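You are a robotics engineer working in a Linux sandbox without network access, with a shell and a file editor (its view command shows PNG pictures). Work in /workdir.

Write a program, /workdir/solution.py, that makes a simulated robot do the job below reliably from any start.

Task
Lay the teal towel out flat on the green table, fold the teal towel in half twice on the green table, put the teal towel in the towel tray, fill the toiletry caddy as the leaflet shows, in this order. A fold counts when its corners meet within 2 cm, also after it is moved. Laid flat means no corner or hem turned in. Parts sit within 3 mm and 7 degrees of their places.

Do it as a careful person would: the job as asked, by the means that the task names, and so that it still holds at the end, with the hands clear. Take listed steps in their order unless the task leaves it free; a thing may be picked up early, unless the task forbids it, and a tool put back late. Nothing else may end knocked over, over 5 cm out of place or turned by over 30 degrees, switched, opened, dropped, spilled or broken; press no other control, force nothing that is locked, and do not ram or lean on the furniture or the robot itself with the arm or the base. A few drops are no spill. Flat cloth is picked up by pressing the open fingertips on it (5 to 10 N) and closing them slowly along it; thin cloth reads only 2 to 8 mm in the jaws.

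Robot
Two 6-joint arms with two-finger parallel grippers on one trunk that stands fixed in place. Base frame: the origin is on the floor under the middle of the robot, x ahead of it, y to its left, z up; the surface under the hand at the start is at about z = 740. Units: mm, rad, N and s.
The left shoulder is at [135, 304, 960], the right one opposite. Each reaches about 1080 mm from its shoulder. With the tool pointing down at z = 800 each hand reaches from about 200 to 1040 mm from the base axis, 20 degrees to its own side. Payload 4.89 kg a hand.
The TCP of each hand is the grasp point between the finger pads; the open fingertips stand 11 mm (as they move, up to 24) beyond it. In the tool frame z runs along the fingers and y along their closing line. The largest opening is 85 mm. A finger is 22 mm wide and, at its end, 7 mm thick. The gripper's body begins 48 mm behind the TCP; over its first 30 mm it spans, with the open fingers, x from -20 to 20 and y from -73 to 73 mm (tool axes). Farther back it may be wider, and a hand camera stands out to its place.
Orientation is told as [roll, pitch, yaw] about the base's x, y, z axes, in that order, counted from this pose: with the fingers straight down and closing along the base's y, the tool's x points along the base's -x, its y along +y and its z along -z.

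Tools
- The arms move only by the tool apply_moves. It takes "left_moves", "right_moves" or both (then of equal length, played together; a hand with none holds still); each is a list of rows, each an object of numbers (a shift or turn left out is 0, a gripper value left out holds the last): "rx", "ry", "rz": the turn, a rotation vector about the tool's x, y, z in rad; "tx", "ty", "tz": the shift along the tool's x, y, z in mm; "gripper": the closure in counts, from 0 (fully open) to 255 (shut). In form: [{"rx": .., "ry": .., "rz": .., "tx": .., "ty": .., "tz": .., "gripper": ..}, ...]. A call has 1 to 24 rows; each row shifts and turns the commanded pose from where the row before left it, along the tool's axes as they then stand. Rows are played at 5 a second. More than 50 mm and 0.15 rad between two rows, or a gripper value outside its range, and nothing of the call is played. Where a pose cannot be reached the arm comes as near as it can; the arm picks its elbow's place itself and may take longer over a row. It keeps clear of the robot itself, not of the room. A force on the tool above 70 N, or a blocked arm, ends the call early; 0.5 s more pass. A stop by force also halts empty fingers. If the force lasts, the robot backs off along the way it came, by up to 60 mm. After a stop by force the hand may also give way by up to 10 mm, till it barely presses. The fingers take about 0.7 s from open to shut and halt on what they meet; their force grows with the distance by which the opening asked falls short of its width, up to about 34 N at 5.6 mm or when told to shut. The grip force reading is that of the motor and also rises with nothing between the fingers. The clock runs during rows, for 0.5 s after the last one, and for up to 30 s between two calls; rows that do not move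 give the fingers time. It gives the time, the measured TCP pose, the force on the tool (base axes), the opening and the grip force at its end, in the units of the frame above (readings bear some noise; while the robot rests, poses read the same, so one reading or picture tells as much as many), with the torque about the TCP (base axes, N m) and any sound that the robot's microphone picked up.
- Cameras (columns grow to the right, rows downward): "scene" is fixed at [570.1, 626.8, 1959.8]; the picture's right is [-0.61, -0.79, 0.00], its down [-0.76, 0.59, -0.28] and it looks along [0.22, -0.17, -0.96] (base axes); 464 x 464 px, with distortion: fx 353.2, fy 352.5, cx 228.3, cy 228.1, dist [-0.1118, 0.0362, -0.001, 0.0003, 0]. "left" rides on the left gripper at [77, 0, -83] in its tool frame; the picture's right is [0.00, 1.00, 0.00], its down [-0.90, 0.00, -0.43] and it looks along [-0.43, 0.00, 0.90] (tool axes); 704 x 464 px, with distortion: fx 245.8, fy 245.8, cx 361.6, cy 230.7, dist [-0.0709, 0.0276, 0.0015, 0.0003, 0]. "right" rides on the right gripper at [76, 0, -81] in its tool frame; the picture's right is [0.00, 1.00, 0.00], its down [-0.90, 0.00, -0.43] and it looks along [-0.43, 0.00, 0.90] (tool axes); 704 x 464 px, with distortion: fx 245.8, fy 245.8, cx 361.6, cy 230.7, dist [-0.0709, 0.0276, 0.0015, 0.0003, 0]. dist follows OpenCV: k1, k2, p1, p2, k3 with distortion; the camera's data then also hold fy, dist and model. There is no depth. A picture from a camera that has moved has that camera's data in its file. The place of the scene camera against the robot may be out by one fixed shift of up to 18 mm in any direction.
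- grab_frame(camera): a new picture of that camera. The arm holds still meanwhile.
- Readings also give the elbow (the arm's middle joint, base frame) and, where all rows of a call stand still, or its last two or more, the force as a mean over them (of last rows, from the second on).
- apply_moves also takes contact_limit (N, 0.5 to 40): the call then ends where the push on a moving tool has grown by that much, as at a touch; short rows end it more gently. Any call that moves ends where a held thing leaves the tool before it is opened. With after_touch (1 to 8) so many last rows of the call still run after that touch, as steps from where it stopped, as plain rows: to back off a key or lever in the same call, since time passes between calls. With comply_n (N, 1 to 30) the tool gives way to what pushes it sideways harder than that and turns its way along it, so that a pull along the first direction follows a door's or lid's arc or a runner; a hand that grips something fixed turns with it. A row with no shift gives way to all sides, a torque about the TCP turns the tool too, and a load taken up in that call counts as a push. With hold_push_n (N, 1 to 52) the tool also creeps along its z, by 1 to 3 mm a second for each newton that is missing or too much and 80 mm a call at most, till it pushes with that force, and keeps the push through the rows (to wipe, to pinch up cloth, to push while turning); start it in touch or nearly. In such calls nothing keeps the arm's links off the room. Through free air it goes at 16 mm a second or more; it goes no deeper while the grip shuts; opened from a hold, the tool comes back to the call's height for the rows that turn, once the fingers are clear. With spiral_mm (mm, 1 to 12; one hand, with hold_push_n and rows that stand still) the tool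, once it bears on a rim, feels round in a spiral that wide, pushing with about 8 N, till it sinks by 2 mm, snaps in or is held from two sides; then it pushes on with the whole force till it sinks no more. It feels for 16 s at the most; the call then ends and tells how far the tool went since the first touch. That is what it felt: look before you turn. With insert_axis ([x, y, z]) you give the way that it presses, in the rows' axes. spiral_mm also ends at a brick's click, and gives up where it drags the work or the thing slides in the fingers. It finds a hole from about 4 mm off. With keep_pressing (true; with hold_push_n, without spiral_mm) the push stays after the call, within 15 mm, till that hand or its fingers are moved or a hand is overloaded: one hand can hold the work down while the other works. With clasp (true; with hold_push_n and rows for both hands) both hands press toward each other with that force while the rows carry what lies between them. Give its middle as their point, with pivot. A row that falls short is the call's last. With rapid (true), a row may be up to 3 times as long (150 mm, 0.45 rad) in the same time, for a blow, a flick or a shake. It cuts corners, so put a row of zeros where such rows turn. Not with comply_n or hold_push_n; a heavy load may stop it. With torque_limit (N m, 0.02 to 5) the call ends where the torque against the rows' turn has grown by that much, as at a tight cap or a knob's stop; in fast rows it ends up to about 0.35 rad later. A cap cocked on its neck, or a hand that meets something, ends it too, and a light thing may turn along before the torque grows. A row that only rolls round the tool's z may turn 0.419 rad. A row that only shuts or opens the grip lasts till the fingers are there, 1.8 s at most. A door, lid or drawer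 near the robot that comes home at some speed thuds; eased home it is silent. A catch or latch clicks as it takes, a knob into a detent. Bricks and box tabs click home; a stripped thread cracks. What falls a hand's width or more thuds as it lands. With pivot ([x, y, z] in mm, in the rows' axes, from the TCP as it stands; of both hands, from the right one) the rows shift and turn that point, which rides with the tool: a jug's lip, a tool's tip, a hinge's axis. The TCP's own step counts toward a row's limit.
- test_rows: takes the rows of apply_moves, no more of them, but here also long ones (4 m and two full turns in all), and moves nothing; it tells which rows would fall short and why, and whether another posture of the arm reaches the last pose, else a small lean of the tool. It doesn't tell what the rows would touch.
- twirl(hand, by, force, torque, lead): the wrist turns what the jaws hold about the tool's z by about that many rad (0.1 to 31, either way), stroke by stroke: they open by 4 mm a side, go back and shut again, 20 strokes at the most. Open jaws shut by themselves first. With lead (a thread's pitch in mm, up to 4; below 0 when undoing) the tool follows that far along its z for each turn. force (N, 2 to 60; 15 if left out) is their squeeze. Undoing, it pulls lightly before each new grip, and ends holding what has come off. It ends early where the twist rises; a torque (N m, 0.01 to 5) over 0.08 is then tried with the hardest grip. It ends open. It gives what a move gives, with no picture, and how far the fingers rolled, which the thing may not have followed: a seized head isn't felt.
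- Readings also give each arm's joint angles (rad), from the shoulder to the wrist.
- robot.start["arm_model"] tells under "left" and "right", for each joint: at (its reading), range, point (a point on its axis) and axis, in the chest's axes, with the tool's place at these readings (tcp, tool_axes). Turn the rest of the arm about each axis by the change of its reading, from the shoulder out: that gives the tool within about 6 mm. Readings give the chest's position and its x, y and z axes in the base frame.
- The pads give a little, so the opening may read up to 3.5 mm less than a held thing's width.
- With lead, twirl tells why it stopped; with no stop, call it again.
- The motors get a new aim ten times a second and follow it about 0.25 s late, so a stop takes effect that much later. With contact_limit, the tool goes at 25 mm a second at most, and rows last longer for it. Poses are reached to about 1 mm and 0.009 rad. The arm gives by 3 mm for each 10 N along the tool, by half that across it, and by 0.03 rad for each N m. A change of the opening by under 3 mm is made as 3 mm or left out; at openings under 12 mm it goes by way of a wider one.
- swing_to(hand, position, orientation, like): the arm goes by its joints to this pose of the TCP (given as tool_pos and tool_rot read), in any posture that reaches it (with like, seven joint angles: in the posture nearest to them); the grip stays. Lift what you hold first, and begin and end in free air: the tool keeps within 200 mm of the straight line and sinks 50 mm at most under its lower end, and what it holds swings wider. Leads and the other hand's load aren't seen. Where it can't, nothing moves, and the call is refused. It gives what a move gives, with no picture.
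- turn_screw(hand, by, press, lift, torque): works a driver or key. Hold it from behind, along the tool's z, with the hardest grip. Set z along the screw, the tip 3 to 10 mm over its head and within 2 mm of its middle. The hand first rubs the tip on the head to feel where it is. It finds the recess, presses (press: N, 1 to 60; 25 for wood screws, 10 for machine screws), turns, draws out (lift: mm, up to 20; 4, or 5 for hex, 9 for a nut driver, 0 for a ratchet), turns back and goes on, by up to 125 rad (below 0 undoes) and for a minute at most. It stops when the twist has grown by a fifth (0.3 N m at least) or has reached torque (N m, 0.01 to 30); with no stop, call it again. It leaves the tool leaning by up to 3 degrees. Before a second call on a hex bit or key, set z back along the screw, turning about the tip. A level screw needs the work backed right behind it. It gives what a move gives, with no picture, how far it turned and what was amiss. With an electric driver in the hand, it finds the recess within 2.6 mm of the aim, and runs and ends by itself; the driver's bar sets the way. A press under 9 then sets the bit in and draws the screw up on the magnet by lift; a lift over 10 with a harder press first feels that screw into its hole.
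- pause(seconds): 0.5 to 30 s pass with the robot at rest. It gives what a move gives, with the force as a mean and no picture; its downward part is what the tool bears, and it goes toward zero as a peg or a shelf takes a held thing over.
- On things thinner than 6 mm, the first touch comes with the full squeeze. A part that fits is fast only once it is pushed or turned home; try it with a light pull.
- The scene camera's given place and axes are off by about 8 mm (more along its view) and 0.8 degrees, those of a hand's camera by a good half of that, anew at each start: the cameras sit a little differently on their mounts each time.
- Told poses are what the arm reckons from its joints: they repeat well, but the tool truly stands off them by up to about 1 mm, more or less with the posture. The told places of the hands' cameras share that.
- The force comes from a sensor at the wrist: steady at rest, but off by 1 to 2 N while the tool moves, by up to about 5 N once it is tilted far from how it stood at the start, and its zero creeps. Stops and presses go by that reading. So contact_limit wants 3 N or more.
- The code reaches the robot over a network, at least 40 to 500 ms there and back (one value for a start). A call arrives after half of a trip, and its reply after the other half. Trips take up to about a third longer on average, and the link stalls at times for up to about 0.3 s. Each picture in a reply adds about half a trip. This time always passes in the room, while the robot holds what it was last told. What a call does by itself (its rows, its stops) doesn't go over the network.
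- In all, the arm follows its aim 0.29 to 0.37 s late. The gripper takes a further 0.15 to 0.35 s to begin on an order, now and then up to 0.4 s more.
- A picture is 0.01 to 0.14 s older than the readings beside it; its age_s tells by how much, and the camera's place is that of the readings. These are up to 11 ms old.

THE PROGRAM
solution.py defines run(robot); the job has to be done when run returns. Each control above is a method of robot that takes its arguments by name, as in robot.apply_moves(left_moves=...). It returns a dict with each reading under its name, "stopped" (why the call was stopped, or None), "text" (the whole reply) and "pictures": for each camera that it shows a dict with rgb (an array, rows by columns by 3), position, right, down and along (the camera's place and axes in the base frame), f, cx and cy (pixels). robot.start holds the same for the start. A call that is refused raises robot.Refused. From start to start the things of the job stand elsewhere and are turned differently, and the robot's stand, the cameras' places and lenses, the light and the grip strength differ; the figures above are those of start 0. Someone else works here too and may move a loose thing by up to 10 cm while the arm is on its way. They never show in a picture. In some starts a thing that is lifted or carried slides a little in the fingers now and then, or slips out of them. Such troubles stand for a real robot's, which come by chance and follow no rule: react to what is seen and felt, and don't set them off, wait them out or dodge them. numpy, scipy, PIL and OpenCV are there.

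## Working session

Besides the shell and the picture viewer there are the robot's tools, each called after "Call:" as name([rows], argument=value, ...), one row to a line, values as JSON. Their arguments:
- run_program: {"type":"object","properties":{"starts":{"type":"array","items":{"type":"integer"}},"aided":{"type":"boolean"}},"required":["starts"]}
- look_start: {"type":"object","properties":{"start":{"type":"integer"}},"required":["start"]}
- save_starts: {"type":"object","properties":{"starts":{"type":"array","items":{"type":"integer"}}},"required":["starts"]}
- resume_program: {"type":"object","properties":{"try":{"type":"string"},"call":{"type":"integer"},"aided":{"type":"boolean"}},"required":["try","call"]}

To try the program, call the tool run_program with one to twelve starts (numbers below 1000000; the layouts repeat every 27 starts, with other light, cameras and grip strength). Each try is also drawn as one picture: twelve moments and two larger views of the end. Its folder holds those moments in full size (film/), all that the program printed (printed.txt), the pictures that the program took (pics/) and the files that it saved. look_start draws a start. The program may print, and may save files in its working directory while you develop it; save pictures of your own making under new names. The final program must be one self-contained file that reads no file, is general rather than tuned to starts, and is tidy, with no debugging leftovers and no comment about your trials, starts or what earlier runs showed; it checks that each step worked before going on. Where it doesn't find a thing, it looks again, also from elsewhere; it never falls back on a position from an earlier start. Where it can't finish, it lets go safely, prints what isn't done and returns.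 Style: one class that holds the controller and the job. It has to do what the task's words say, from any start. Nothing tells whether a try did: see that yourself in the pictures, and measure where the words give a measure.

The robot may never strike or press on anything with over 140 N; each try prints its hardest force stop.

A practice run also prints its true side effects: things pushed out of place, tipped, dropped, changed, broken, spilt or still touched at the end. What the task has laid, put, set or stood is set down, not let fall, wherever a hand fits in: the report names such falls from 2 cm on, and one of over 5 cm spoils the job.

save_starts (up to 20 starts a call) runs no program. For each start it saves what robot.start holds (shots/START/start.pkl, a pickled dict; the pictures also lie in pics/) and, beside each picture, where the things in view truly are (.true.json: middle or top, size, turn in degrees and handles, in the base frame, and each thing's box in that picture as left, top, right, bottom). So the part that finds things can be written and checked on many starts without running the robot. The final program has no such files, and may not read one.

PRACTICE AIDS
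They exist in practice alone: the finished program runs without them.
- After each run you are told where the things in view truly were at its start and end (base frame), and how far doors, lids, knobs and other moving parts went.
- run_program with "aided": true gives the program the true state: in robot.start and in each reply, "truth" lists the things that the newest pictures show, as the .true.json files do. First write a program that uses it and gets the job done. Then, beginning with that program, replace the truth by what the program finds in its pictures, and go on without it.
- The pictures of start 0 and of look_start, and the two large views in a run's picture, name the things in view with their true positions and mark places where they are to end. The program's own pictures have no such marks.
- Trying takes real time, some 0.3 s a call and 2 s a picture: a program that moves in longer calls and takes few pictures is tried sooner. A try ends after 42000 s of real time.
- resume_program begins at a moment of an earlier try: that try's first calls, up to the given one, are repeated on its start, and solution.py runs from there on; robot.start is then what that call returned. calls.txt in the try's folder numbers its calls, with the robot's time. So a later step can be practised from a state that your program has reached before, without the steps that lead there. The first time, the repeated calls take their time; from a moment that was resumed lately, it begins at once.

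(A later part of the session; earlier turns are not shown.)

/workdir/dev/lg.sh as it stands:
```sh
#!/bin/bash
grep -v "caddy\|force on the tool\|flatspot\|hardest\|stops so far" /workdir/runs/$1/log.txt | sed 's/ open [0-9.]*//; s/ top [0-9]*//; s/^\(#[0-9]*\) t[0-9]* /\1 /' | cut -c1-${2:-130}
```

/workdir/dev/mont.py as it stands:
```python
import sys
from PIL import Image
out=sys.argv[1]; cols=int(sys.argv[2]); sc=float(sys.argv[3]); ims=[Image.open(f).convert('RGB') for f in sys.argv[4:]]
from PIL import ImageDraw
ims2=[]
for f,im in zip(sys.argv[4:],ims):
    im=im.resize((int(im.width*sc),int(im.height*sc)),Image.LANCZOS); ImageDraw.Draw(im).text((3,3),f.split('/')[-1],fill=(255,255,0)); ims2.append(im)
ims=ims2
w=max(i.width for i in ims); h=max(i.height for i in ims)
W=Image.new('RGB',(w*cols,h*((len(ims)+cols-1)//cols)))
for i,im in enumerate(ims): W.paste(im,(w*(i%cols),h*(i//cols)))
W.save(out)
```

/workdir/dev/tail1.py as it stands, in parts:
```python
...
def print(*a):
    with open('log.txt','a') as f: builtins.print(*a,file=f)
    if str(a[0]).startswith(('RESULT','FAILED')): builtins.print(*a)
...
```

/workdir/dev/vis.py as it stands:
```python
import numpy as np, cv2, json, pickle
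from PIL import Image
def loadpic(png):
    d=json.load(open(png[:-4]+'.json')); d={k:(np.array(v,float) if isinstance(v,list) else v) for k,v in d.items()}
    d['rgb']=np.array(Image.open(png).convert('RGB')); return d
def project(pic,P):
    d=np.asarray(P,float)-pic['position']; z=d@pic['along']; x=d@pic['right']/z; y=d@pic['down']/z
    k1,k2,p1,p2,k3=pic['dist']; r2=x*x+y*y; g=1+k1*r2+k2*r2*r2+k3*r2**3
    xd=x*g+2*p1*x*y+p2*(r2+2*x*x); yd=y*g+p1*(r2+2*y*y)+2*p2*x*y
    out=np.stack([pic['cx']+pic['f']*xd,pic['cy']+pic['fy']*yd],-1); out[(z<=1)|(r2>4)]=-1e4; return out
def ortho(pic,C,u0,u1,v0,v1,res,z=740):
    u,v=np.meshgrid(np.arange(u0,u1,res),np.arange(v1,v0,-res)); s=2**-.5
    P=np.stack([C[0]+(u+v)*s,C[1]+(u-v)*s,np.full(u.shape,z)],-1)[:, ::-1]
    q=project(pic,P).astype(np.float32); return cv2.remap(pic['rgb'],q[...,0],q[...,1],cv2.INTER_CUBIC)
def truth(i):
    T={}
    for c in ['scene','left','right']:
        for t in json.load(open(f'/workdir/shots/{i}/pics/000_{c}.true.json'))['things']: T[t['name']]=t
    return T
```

```bash
cd /workdir; for s in 1 20 12; do echo == $s; grep "pinch l" runs/031_start$s/log.txt | sed 's/ t[0-9]* pinch//' | tr '\n' ' '; echo; done; dev/lg.sh 031_start1 190 | sed -n 6,12p;  dev/lg.sh 031_start20 190 | sed -n 6,12p; python3 - <<'EOF'
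import sys; sys.path.insert(0,'/workdir/dev'); sys.path.insert(0,'/workdir')
import os; os.chdir('/tmp')
from vis import truth
import numpy as np, math
for i in range(27):
    T=truth(i); o=np.array(T['green table']['top'][:2])-421*np.array([math.cos(-math.pi/4),math.sin(-math.pi/4)])
    f=lambda p:((np.array(p[:2])-o)@np.array([[.7071,.7071],[.7071,-.7071]])).round().astype(int).tolist()
    t=T['towel tray inside']; c=T['toiletry caddy']
    tall=[(n[:4],f(v['centre'])) for n,v in T.items() if ('bottle' in n or 'bud pot' in n) and v['foot_top_z'][1]>790 and f(v['centre'])[0]>-345]
    print(i,'tray',f(t['top']),round((45-t['yaw']+90)%180-90),'caddy',f(c['centre']),round((45-c['yaw']+90)%180-90),tall,[ (n,f(v.get('centre',v.get('top')))) for n,v in T.items() if 'leaf' in n])
EOF
```

```text
== 1
#46 l(4,162,4) o0.0 #58 l(82,98,3) o0.0 #70 l(42,116,5) o7.0 #86 l(-38,252,5) o5.5 #102 l(-100,343,6) o6.6 #117 l(-57,401,3) o5.5 #140 l(-10,495,9) o5.5 #155 l(-62,406,3) o5.1 #183 l(-4,394,6) o5.5 #199 l(-86,345,3) o5.5 #228 l(-86,197,5) o6.6 #243 l(-96,289,4) o0.0 #255 l(-43,305,3) o3.1 #271 l(-82,366,3) o2.7 #287 l(-112,391,4) o3.5 #312 l(-36,154,4) o5.5 
== 20
#46 l(-8,161,4) o0.0 #58 l(70,98,3) o0.0 #70 l(23,122,6) o7.1 #86 l(-52,281,7) o5.1 #101 l(-51,460,9) o4.8 #116 l(-72,482,11) o6.1 #144 l(-135,158,6) o4.8 #160 l(-20,270,6) o6.5 #176 l(-90,380,8) o4.8 #203 l(-29,109,4) o6.5 #218 l(-25,492,9) o6.1 #234 l(-148,376,7) o6.5 #261 l(67,288,11) o9.9 #276 l(82,300,10) o0.0 #288 l(169,304,17) o8.8 #304 l(64,248,6) o5.4 #321 l(-130,334,4) o2.7 #336 l(-131,428,7) o7.1 #359 l(135,227,13) o6.5 #374 l(-9,237,5) o1.4 
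== 12
#46 l(127,140,4) o6.4 #76 l(-123,281,6) o6.8 #91 l(-9,351,4) o5.2 #118 l(-76,189,4) o2.8 #147 l(-102,315,7) o6.8 #162 l(8,429,6) o0.0 #174 l(23,440,9) o6.8 #203 l(12,439,14) o6.0 #219 l(-78,466,6) o5.6 #256 l(22,434,16) o0.0 
#42 SEE (103,301,3) (-33,244,2) (-94,282,10) (120,142,37)
      area 0.251 box (209,212) room 6 (-13,162)f9 (-15,172)f376 (-76,155)f22 (-91,280)f33 (-2,293)f25 (58,298)f40 (96,300)f27 (99,308)f25 (119,256)f22 (116,268)f18 (72,115)f11 (67,92)f17
#46 pinch l(4,162,4) o0.0
the fingers did not catch the towel
#54 SEE (103,301,3) (-33,244,2) (-94,285,16) (120,142,37)
      area 0.252 box (206,217) room 6 (-78,160)f16 (-72,269)f17 (-3,293)f20 (35,292)f70 (59,298)f44 (103,292)f30 (122,252)f24 (117,268)f21 (136,129)f11 (66,114)f10 (63,91)f21
#58 pinch l(82,98,3) o0.0
#42 SEE (90,302,3) (-45,243,2) (-107,279,10) (121,135,21)
      area 0.252 box (208,213) room 5 (-24,161)f6 (112,239)f18 (-86,156)f18 (-102,278)f30 (-12,294)f18 (-19,299)f30 (43,297)f96 (85,301)f24 (104,266)f25 (104,269)f19 (134,132)f6 (63,116)f12 
#46 pinch l(-8,161,4) o0.0
the fingers did not catch the towel
#54 SEE (90,302,3) (-45,243,2) (-106,285,13) (121,135,21)
      area 0.257 box (206,219) room 4 (-92,160)f13 (-99,282)f23 (-14,293)f20 (20,291)f39 (47,298)f34 (79,310)f26 (105,265)f25 (104,268)f21 (134,133)f6 (53,114)f11 (51,92)f19
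#58 pinch l(70,98,3) o0.0
0 tray [370, 234] 5 caddy [-330, 324] 0 [('sham', [-251, 214]), ('show', [-330, 214]), ('cott', [-339, 159])] []
1 tray [269, 222] -24 caddy [-372, 316] -1 [('sham', [-250, 215]), ('show', [-328, 193]), ('cott', [-334, 134])] []
2 tray [303, 181] 6 caddy [-424, 334] -18 [('sham', [-251, 214]), ('cond', [-253, 278]), ('show', [-330, 214]), ('cott', [-330, 145])] []
3 tray [312, 241] 24 caddy [-353, 320] 2 [('sham', [-269, 213]), ('show', [-327, 219]), ('cott', [-344, 140])] []
4 tray [334, 269] -26 caddy [-330, 324] 0 [('sham', [-251, 214]), ('show', [-322, 198]), ('cott', [-330, 145])] []
5 tray [288, 227] 30 caddy [-330, 324] 0 [('sham', [-330, 227])] []
6 tray [298, 233] 9 caddy [-330, 324] 0 [('sham', [-250, 198]), ('show', [-330, 214]), ('cott', [-330, 145])] []
7 tray [367, 200] 0 caddy [-334, 321] -2 [('sham', [-259, 209]), ('show', [-330, 193]), ('cott', [-340, 142])] []
8 tray [358, 213] 5 caddy [-330, 324] 0 [('sham', [-251, 214]), ('show', [-330, 214]), ('cott', [-330, 145])] []
9 tray [308, 212] 2 caddy [-378, 343] -90 [('sham', [-250, 215]), ('show', [-330, 215]), ('cott', [-330, 145])] []
10 tray [296, 193] 10 caddy [-327, 326] -1 [('sham', [-250, 214]), ('show', [-305, 212]), ('cott', [-330, 145])] []
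11 tray [342, 232] -22 caddy [-351, 321] 5 [('sham', [-289, 229]), ('show', [-340, 211]), ('cott', [-334, 141])] []
12 tray [312, 266] 28 caddy [-280, 323] -2 [('sham', [-250, 215]), ('show', [-330, 215]), ('cott', [-330, 145])] []
13 tray [341, 219] -5 caddy [-330, 324] 0 [('sham', [-251, 214]), ('show', [-330, 214]), ('cott', [-330, 145])] []
14 tray [353, 260] 7 caddy [-330, 324] 0 [('sham', [-262, 203]), ('show', [-330, 214]), ('cott', [-330, 145])] []
15 tray [303, 240] 27 caddy [-295, 340] 10 [('sham', [-288, 223]), ('cott', [-339, 140])] []
16 tray [325, 212] -20 caddy [-417, 343] 5 [('sham', [-260, 152]), ('show', [-258, 340]), ('cott', [-277, 274])] []
17 tray [297, 239] 10 caddy [-330, 324] 0 [('sham', [-251, 214]), ('show', [-308, 208]), ('cott', [-330, 145])] []
18 tray [284, 276] 19 caddy [-330, 324] 0 [('sham', [-251, 214]), ('show', [-318, 207]), ('cott', [-330, 145])] []
19 tray [324, 233] 6 caddy [-329, 326] -2 [('sham', [-278, 219]), ('show', [-334, 198]), ('cott', [-338, 144])] []
20 tray [282, 232] -22 caddy [-340, 326] 2 [('sham', [-258, 218]), ('cott', [-334, 146])] []
21 tray [279, 244] 29 caddy [-330, 325] 0 [('sham', [-250, 215]), ('show', [-330, 215]), ('cott', [-330, 144])] []
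22 tray [317, 248] -17 caddy [-269, 345] -19 [('sham', [-251, 214]), ('show', [-330, 214]), ('cott', [-330, 145])] []
23 tray [307, 275] 12 caddy [-330, 324] 0 [('sham', [-261, 218]), ('cond', [-324, 229])] []
24 tray [287, 222] 12 caddy [-330, 324] 0 [('sham', [-252, 215]), ('show', [-310, 211]), ('cott', [-330, 145])] []
25 tray [366, 208] 21 caddy [-330, 325] 0 [('sham', [-264, 207]), ('show', [-330, 215]), ('cott', [-330, 144])] []
26 tray [353, 241] 8 caddy [-330, 324] 0 [('sham', [-251, 214]), ('show', [-330, 214]), ('cott', [-315, 69])] []
```

View /workdir/runs/031_start1/film.png

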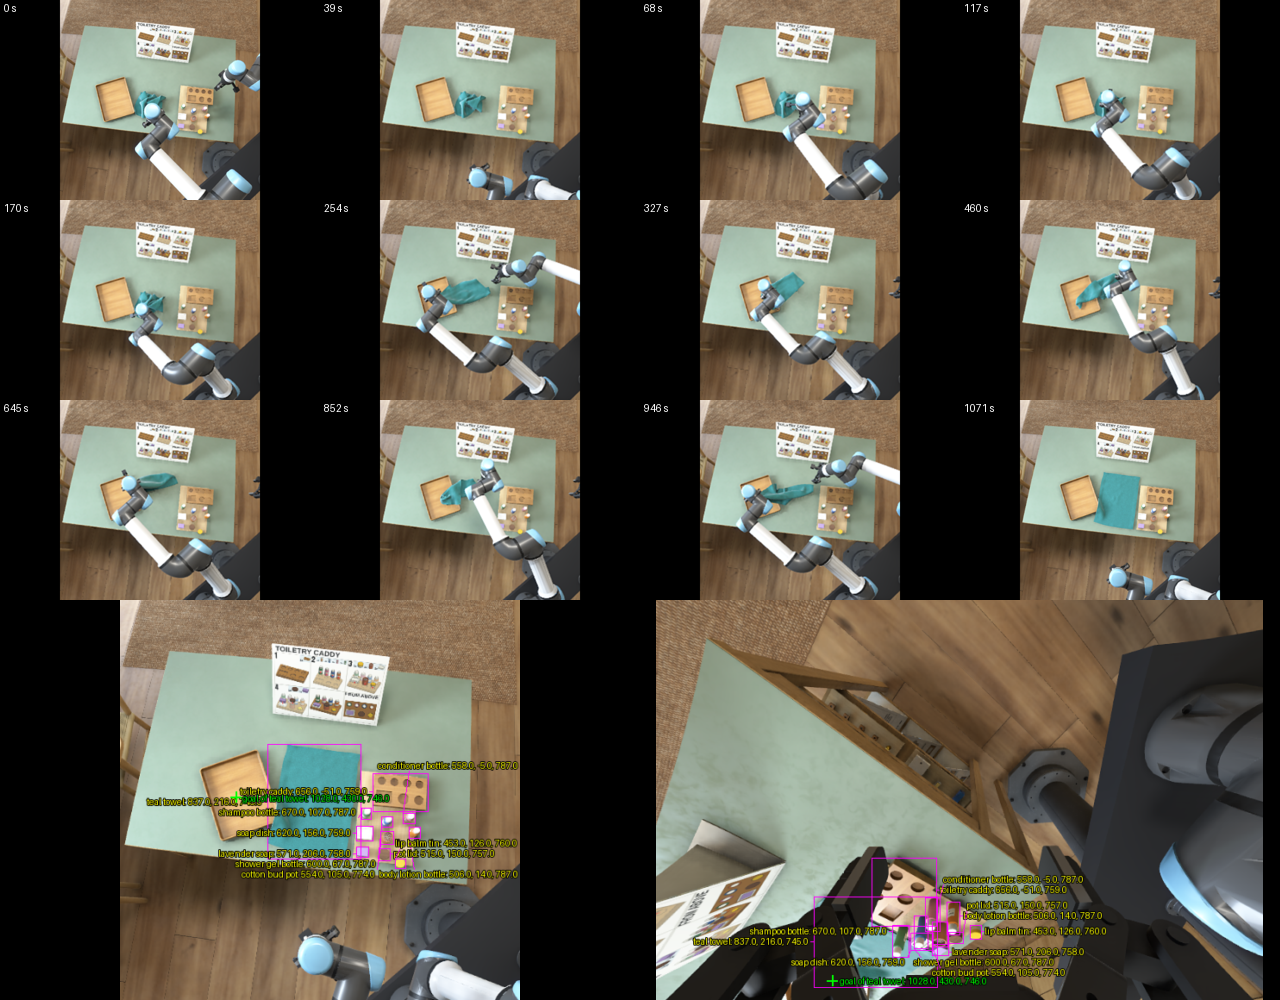

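```bash
cd /workdir; grep -h -m1 " tray " runs/030_start*/log.txt runs/029_start*/log.txt -H | cut -c1-150; dev/lg.sh 030_start1 150 | sed -n 6,75p | grep -v "^ *area"; 
```

```text
runs/030_start12/log.txt:#140 t351 tray [329.3 267.8] 27.5 (array([330.2, 267.2]), 28.000000000000057)
runs/030_start22/log.txt:#168 t417 tray [325.4 248.1] -17.3 (array([325.9, 248. ]), -17.06051390326371)
runs/030_start5/log.txt:#148 t343 tray [285.6 226. ] 29.6 (array([286.1, 225.7]), 29.89095194606375)
#42 SEE (102,301,3) (-34,243,2) (-95,281,10) (120,142,37)
#46 pinch l(5,160,4) o0.0
the fingers did not catch the towel
#54 SEE (102,301,3) (-34,243,2) (-93,284,12) (120,142,37)
#58 pinch l(80,129,5) o2.7
#61  carry l(-172,80,589) | (-218,93,307) (-129,47,144) (-109,81,261) (-157,128,547)
#63  carry l(222,295,168) | (19,241,16) (-30,138,3) (69,199,3) (226,350,127)
#69  carry l(-172,81,590) | (-136,94,303) (-221,64,140) (-220,51,259) (-143,38,548)
#71  carry l(225,295,170) | (120,257,3) (-129,147,12) (123,106,12) (272,267,130)
#76  carry l(-171,81,590) | (-149,62,302) (-223,118,141) (-88,50,266) (-180,20,567)
#78  carry l(223,297,171) | (124,213,7) (-120,198,6) (83,122,3) (217,243,134)
the towel's lowest corner did not come to lie open
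    #84 stopped in row 19 (left hand): the held thing left the tool; the comma | stopped in row 19 (left hand): the held thing left the tool; the comm
#86  letgo (127,219,5) (-120,198,6) (83,122,3) (-34,378,11)
#90 SEE (127,219,5) (-120,198,6) (83,122,3) (-34,378,11)
#94 pinch l(73,128,5) o3.9
#97  carry l(-173,81,590) | (-222,106,114) (-261,14,352) (-165,70,571) (-224,103,222)
#99  carry l(221,296,168) | (-150,180,6) (115,139,26) (229,288,149) (-93,212,3)
#101 tail (-153,180) f8 in -28 d 426
#105 pinch r(-131,169,4) o6.6
#106  carry r(-121,169,167) | (-137,171,154) (162,124,13) (229,288,149) (-58,185,152)
#108  carry r(-233,124,379) l(178,-24,380) | (-245,128,363) (61,9,181) (175,-16,372) (-114,76,335)
#109  carry r(-145,361,57) l(262,210,55) | (-157,362,40) (86,97,8) (261,220,48) (-32,246,9)
#111  letgo (-158,361,40) (81,100,7) (284,224,9) (-51,224,9)
#115 NEAR (-92,125) (-158,361,40) (81,100,7) (284,224,9) (-51,224,9)
a corner of the towel is not where it should be
#123  letgo (18,434,11) (-80,212,4) (40,176,2) (-66,283,3)
#128 SEE (18,434,11) (-80,212,4) (40,176,2) (-66,283,3)
#132 pinch l(-3,126,6) o3.1
#135  carry l(-169,82,590) | (-153,34,165) (-122,29,509) (-196,188,475) (-160,100,207)
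#137  carry l(226,296,170) | (-26,87,4) (283,300,88) (222,299,31) (-85,112,26)
#142  carry l(-168,79,590) | (-197,101,163) (-224,121,511) (-226,109,445) (-141,96,136)
#144  carry l(225,295,169) | (-122,181,3) (231,363,97) (259,206,30) (-31,178,3)
#146 tail (-122,184) f5 in -16 d 402
#148  carry l(50,350,30) | (-121,179,3) (138,309,44) (108,227,37) (-31,178,3)
#150  letgo (-121,179,3) (159,414,8) (113,227,38) (-31,178,3)
#155 SEE (-121,179,3) (159,414,8) (113,227,38) (-31,178,3)
#159 pinch l(-51,91,6) o5.9
#162  carry l(-166,81,590) | (-160,-3,525) (-230,103,179) (-226,53,152) (-149,35,441)
#164  carry l(225,297,170) | (286,260,92) (-84,209,4) (-111,131,3) (209,241,34)
#166 tail (-112,131) f4 in 5 d 412
#167  carry l(50,350,30) | (94,263,50) (-85,208,5) (-110,131,3) (183,293,59)
#169  letgo (94,261,50) (-85,208,5) (-110,131,3) (179,289,57)
#174 SEE (94,261,50) (-85,208,5) (-110,131,3) (179,289,57)
#178 pinch l(-94,131,3) o2.7
#181  carry l(-169,80,591) | (-171,14,96) (-101,100,318) (-167,77,591) (-207,34,220)
#183  carry l(227,292,169) | (-126,16,10) (119,266,3) (229,290,168) (19,187,3)
#188  carry l(-169,81,589) | (-124,100,92) (-170,53,308) (-170,82,589) (-186,76,213)
#190  carry l(227,297,172) | (-122,147,6) (89,253,3) (225,298,171) (-34,170,8)
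#192 tail (-123,147) f6 in 35 d 418
#194  carry l(49,350,30) | (-122,147,6) (84,255,2) (48,344,28) (-34,168,8)
#196  letgo (-122,147,6) (84,255,3) (47,365,3) (-34,168,8)
FAILED the towel does not lie folded in its tray
```

```bash
cd /workdir; ls runs/030_start15/pics | tr '\n' ' ' | cut -c1-1500; python3 dev/mont.py /tmp/m.png 2 1.0 runs/030_start15/pics/055_right.png runs/030_start12/pics/054_right.png runs/030_start15/pics/084_left.png runs/031_start1/pics/040_left.png
```

```text
000_left.json 000_left.png 000_right.json 000_right.png 000_scene.json 000_scene.png 004_scene.json 004_scene.png 006_right.json 006_right.png 009_right.json 009_right.png 011_right.json 011_right.png 014_right.json 014_right.png 016_right.json 016_right.png 019_right.json 019_right.png 023_left.json 023_left.png 026_left.json 026_left.png 028_left.json 028_left.png 031_left.json 031_left.png 033_left.json 033_left.png 036_left.json 036_left.png 038_left.json 038_left.png 041_left.json 041_left.png 043_left.json 043_left.png 046_left.json 046_left.png 048_left.json 048_left.png 051_left.json 051_left.png 053_left.json 053_left.png 072_right.json 072_right.png 088_left.json 088_left.png 091_left.json 091_left.png 102_left.json 102_left.png 109_left.json 109_left.png 111_left.json 111_left.png 125_right.json 125_right.png 132_left.json 132_left.png 134_left.json 134_left.png 147_right.json 147_right.png 155_left.json 155_left.png 157_left.json 157_left.png 170_right.json 170_right.png 178_right.json 178_right.png 191_left.json 191_left.png 193_left.json 193_left.png 205_left.json 205_left.png 207_left.json 207_left.png 219_right.json 219_right.png 227_right.json 227_right.png 234_left.json 234_left.png 236_left.json 236_left.png 248_right.json 248_right.png 256_right.json 256_right.png 269_left.json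 269_left.png 271_left.json 271_left.png 281_left.json 281_left.png Traceback (most recent call last):
  File "/workdir/dev/mont.py", line 3, in <module>
    out=sys.argv[1]; cols=int(sys.argv[2]); sc=float(sys.argv[3]); ims=[Image.open(f).convert('RGB') for f in sys.argv[4:]]
                                                                        ~~~~~~~~~~^^^
    fp = builtins.open(filename, "rb")
FileNotFoundError: [Errno 2] No such file or directory: 'runs/030_start15/pics/055_right.png'
```

```bash
cd /workdir; python3 dev/mont.py /tmp/m.png 2 1.0 runs/030_start15/pics/072_right.png $(ls runs/030_start12/pics/*_right.png | sed -n 8p) runs/030_start15/pics/109_left.png runs/031_start1/pics/$(ls runs/031_start1/pics | grep left.png | sed -n 13p); grep -h " table " runs/030_start{12,22,5}/log.txt
```

```text
#38 t77 table [ 18.4 422.1] 45.00 z 739.9
#39 t75 table [  9.3 420.9] 44.94 z 739.2
#38 t69 table [ -1.3 420.7] 44.89 z 740.0
```

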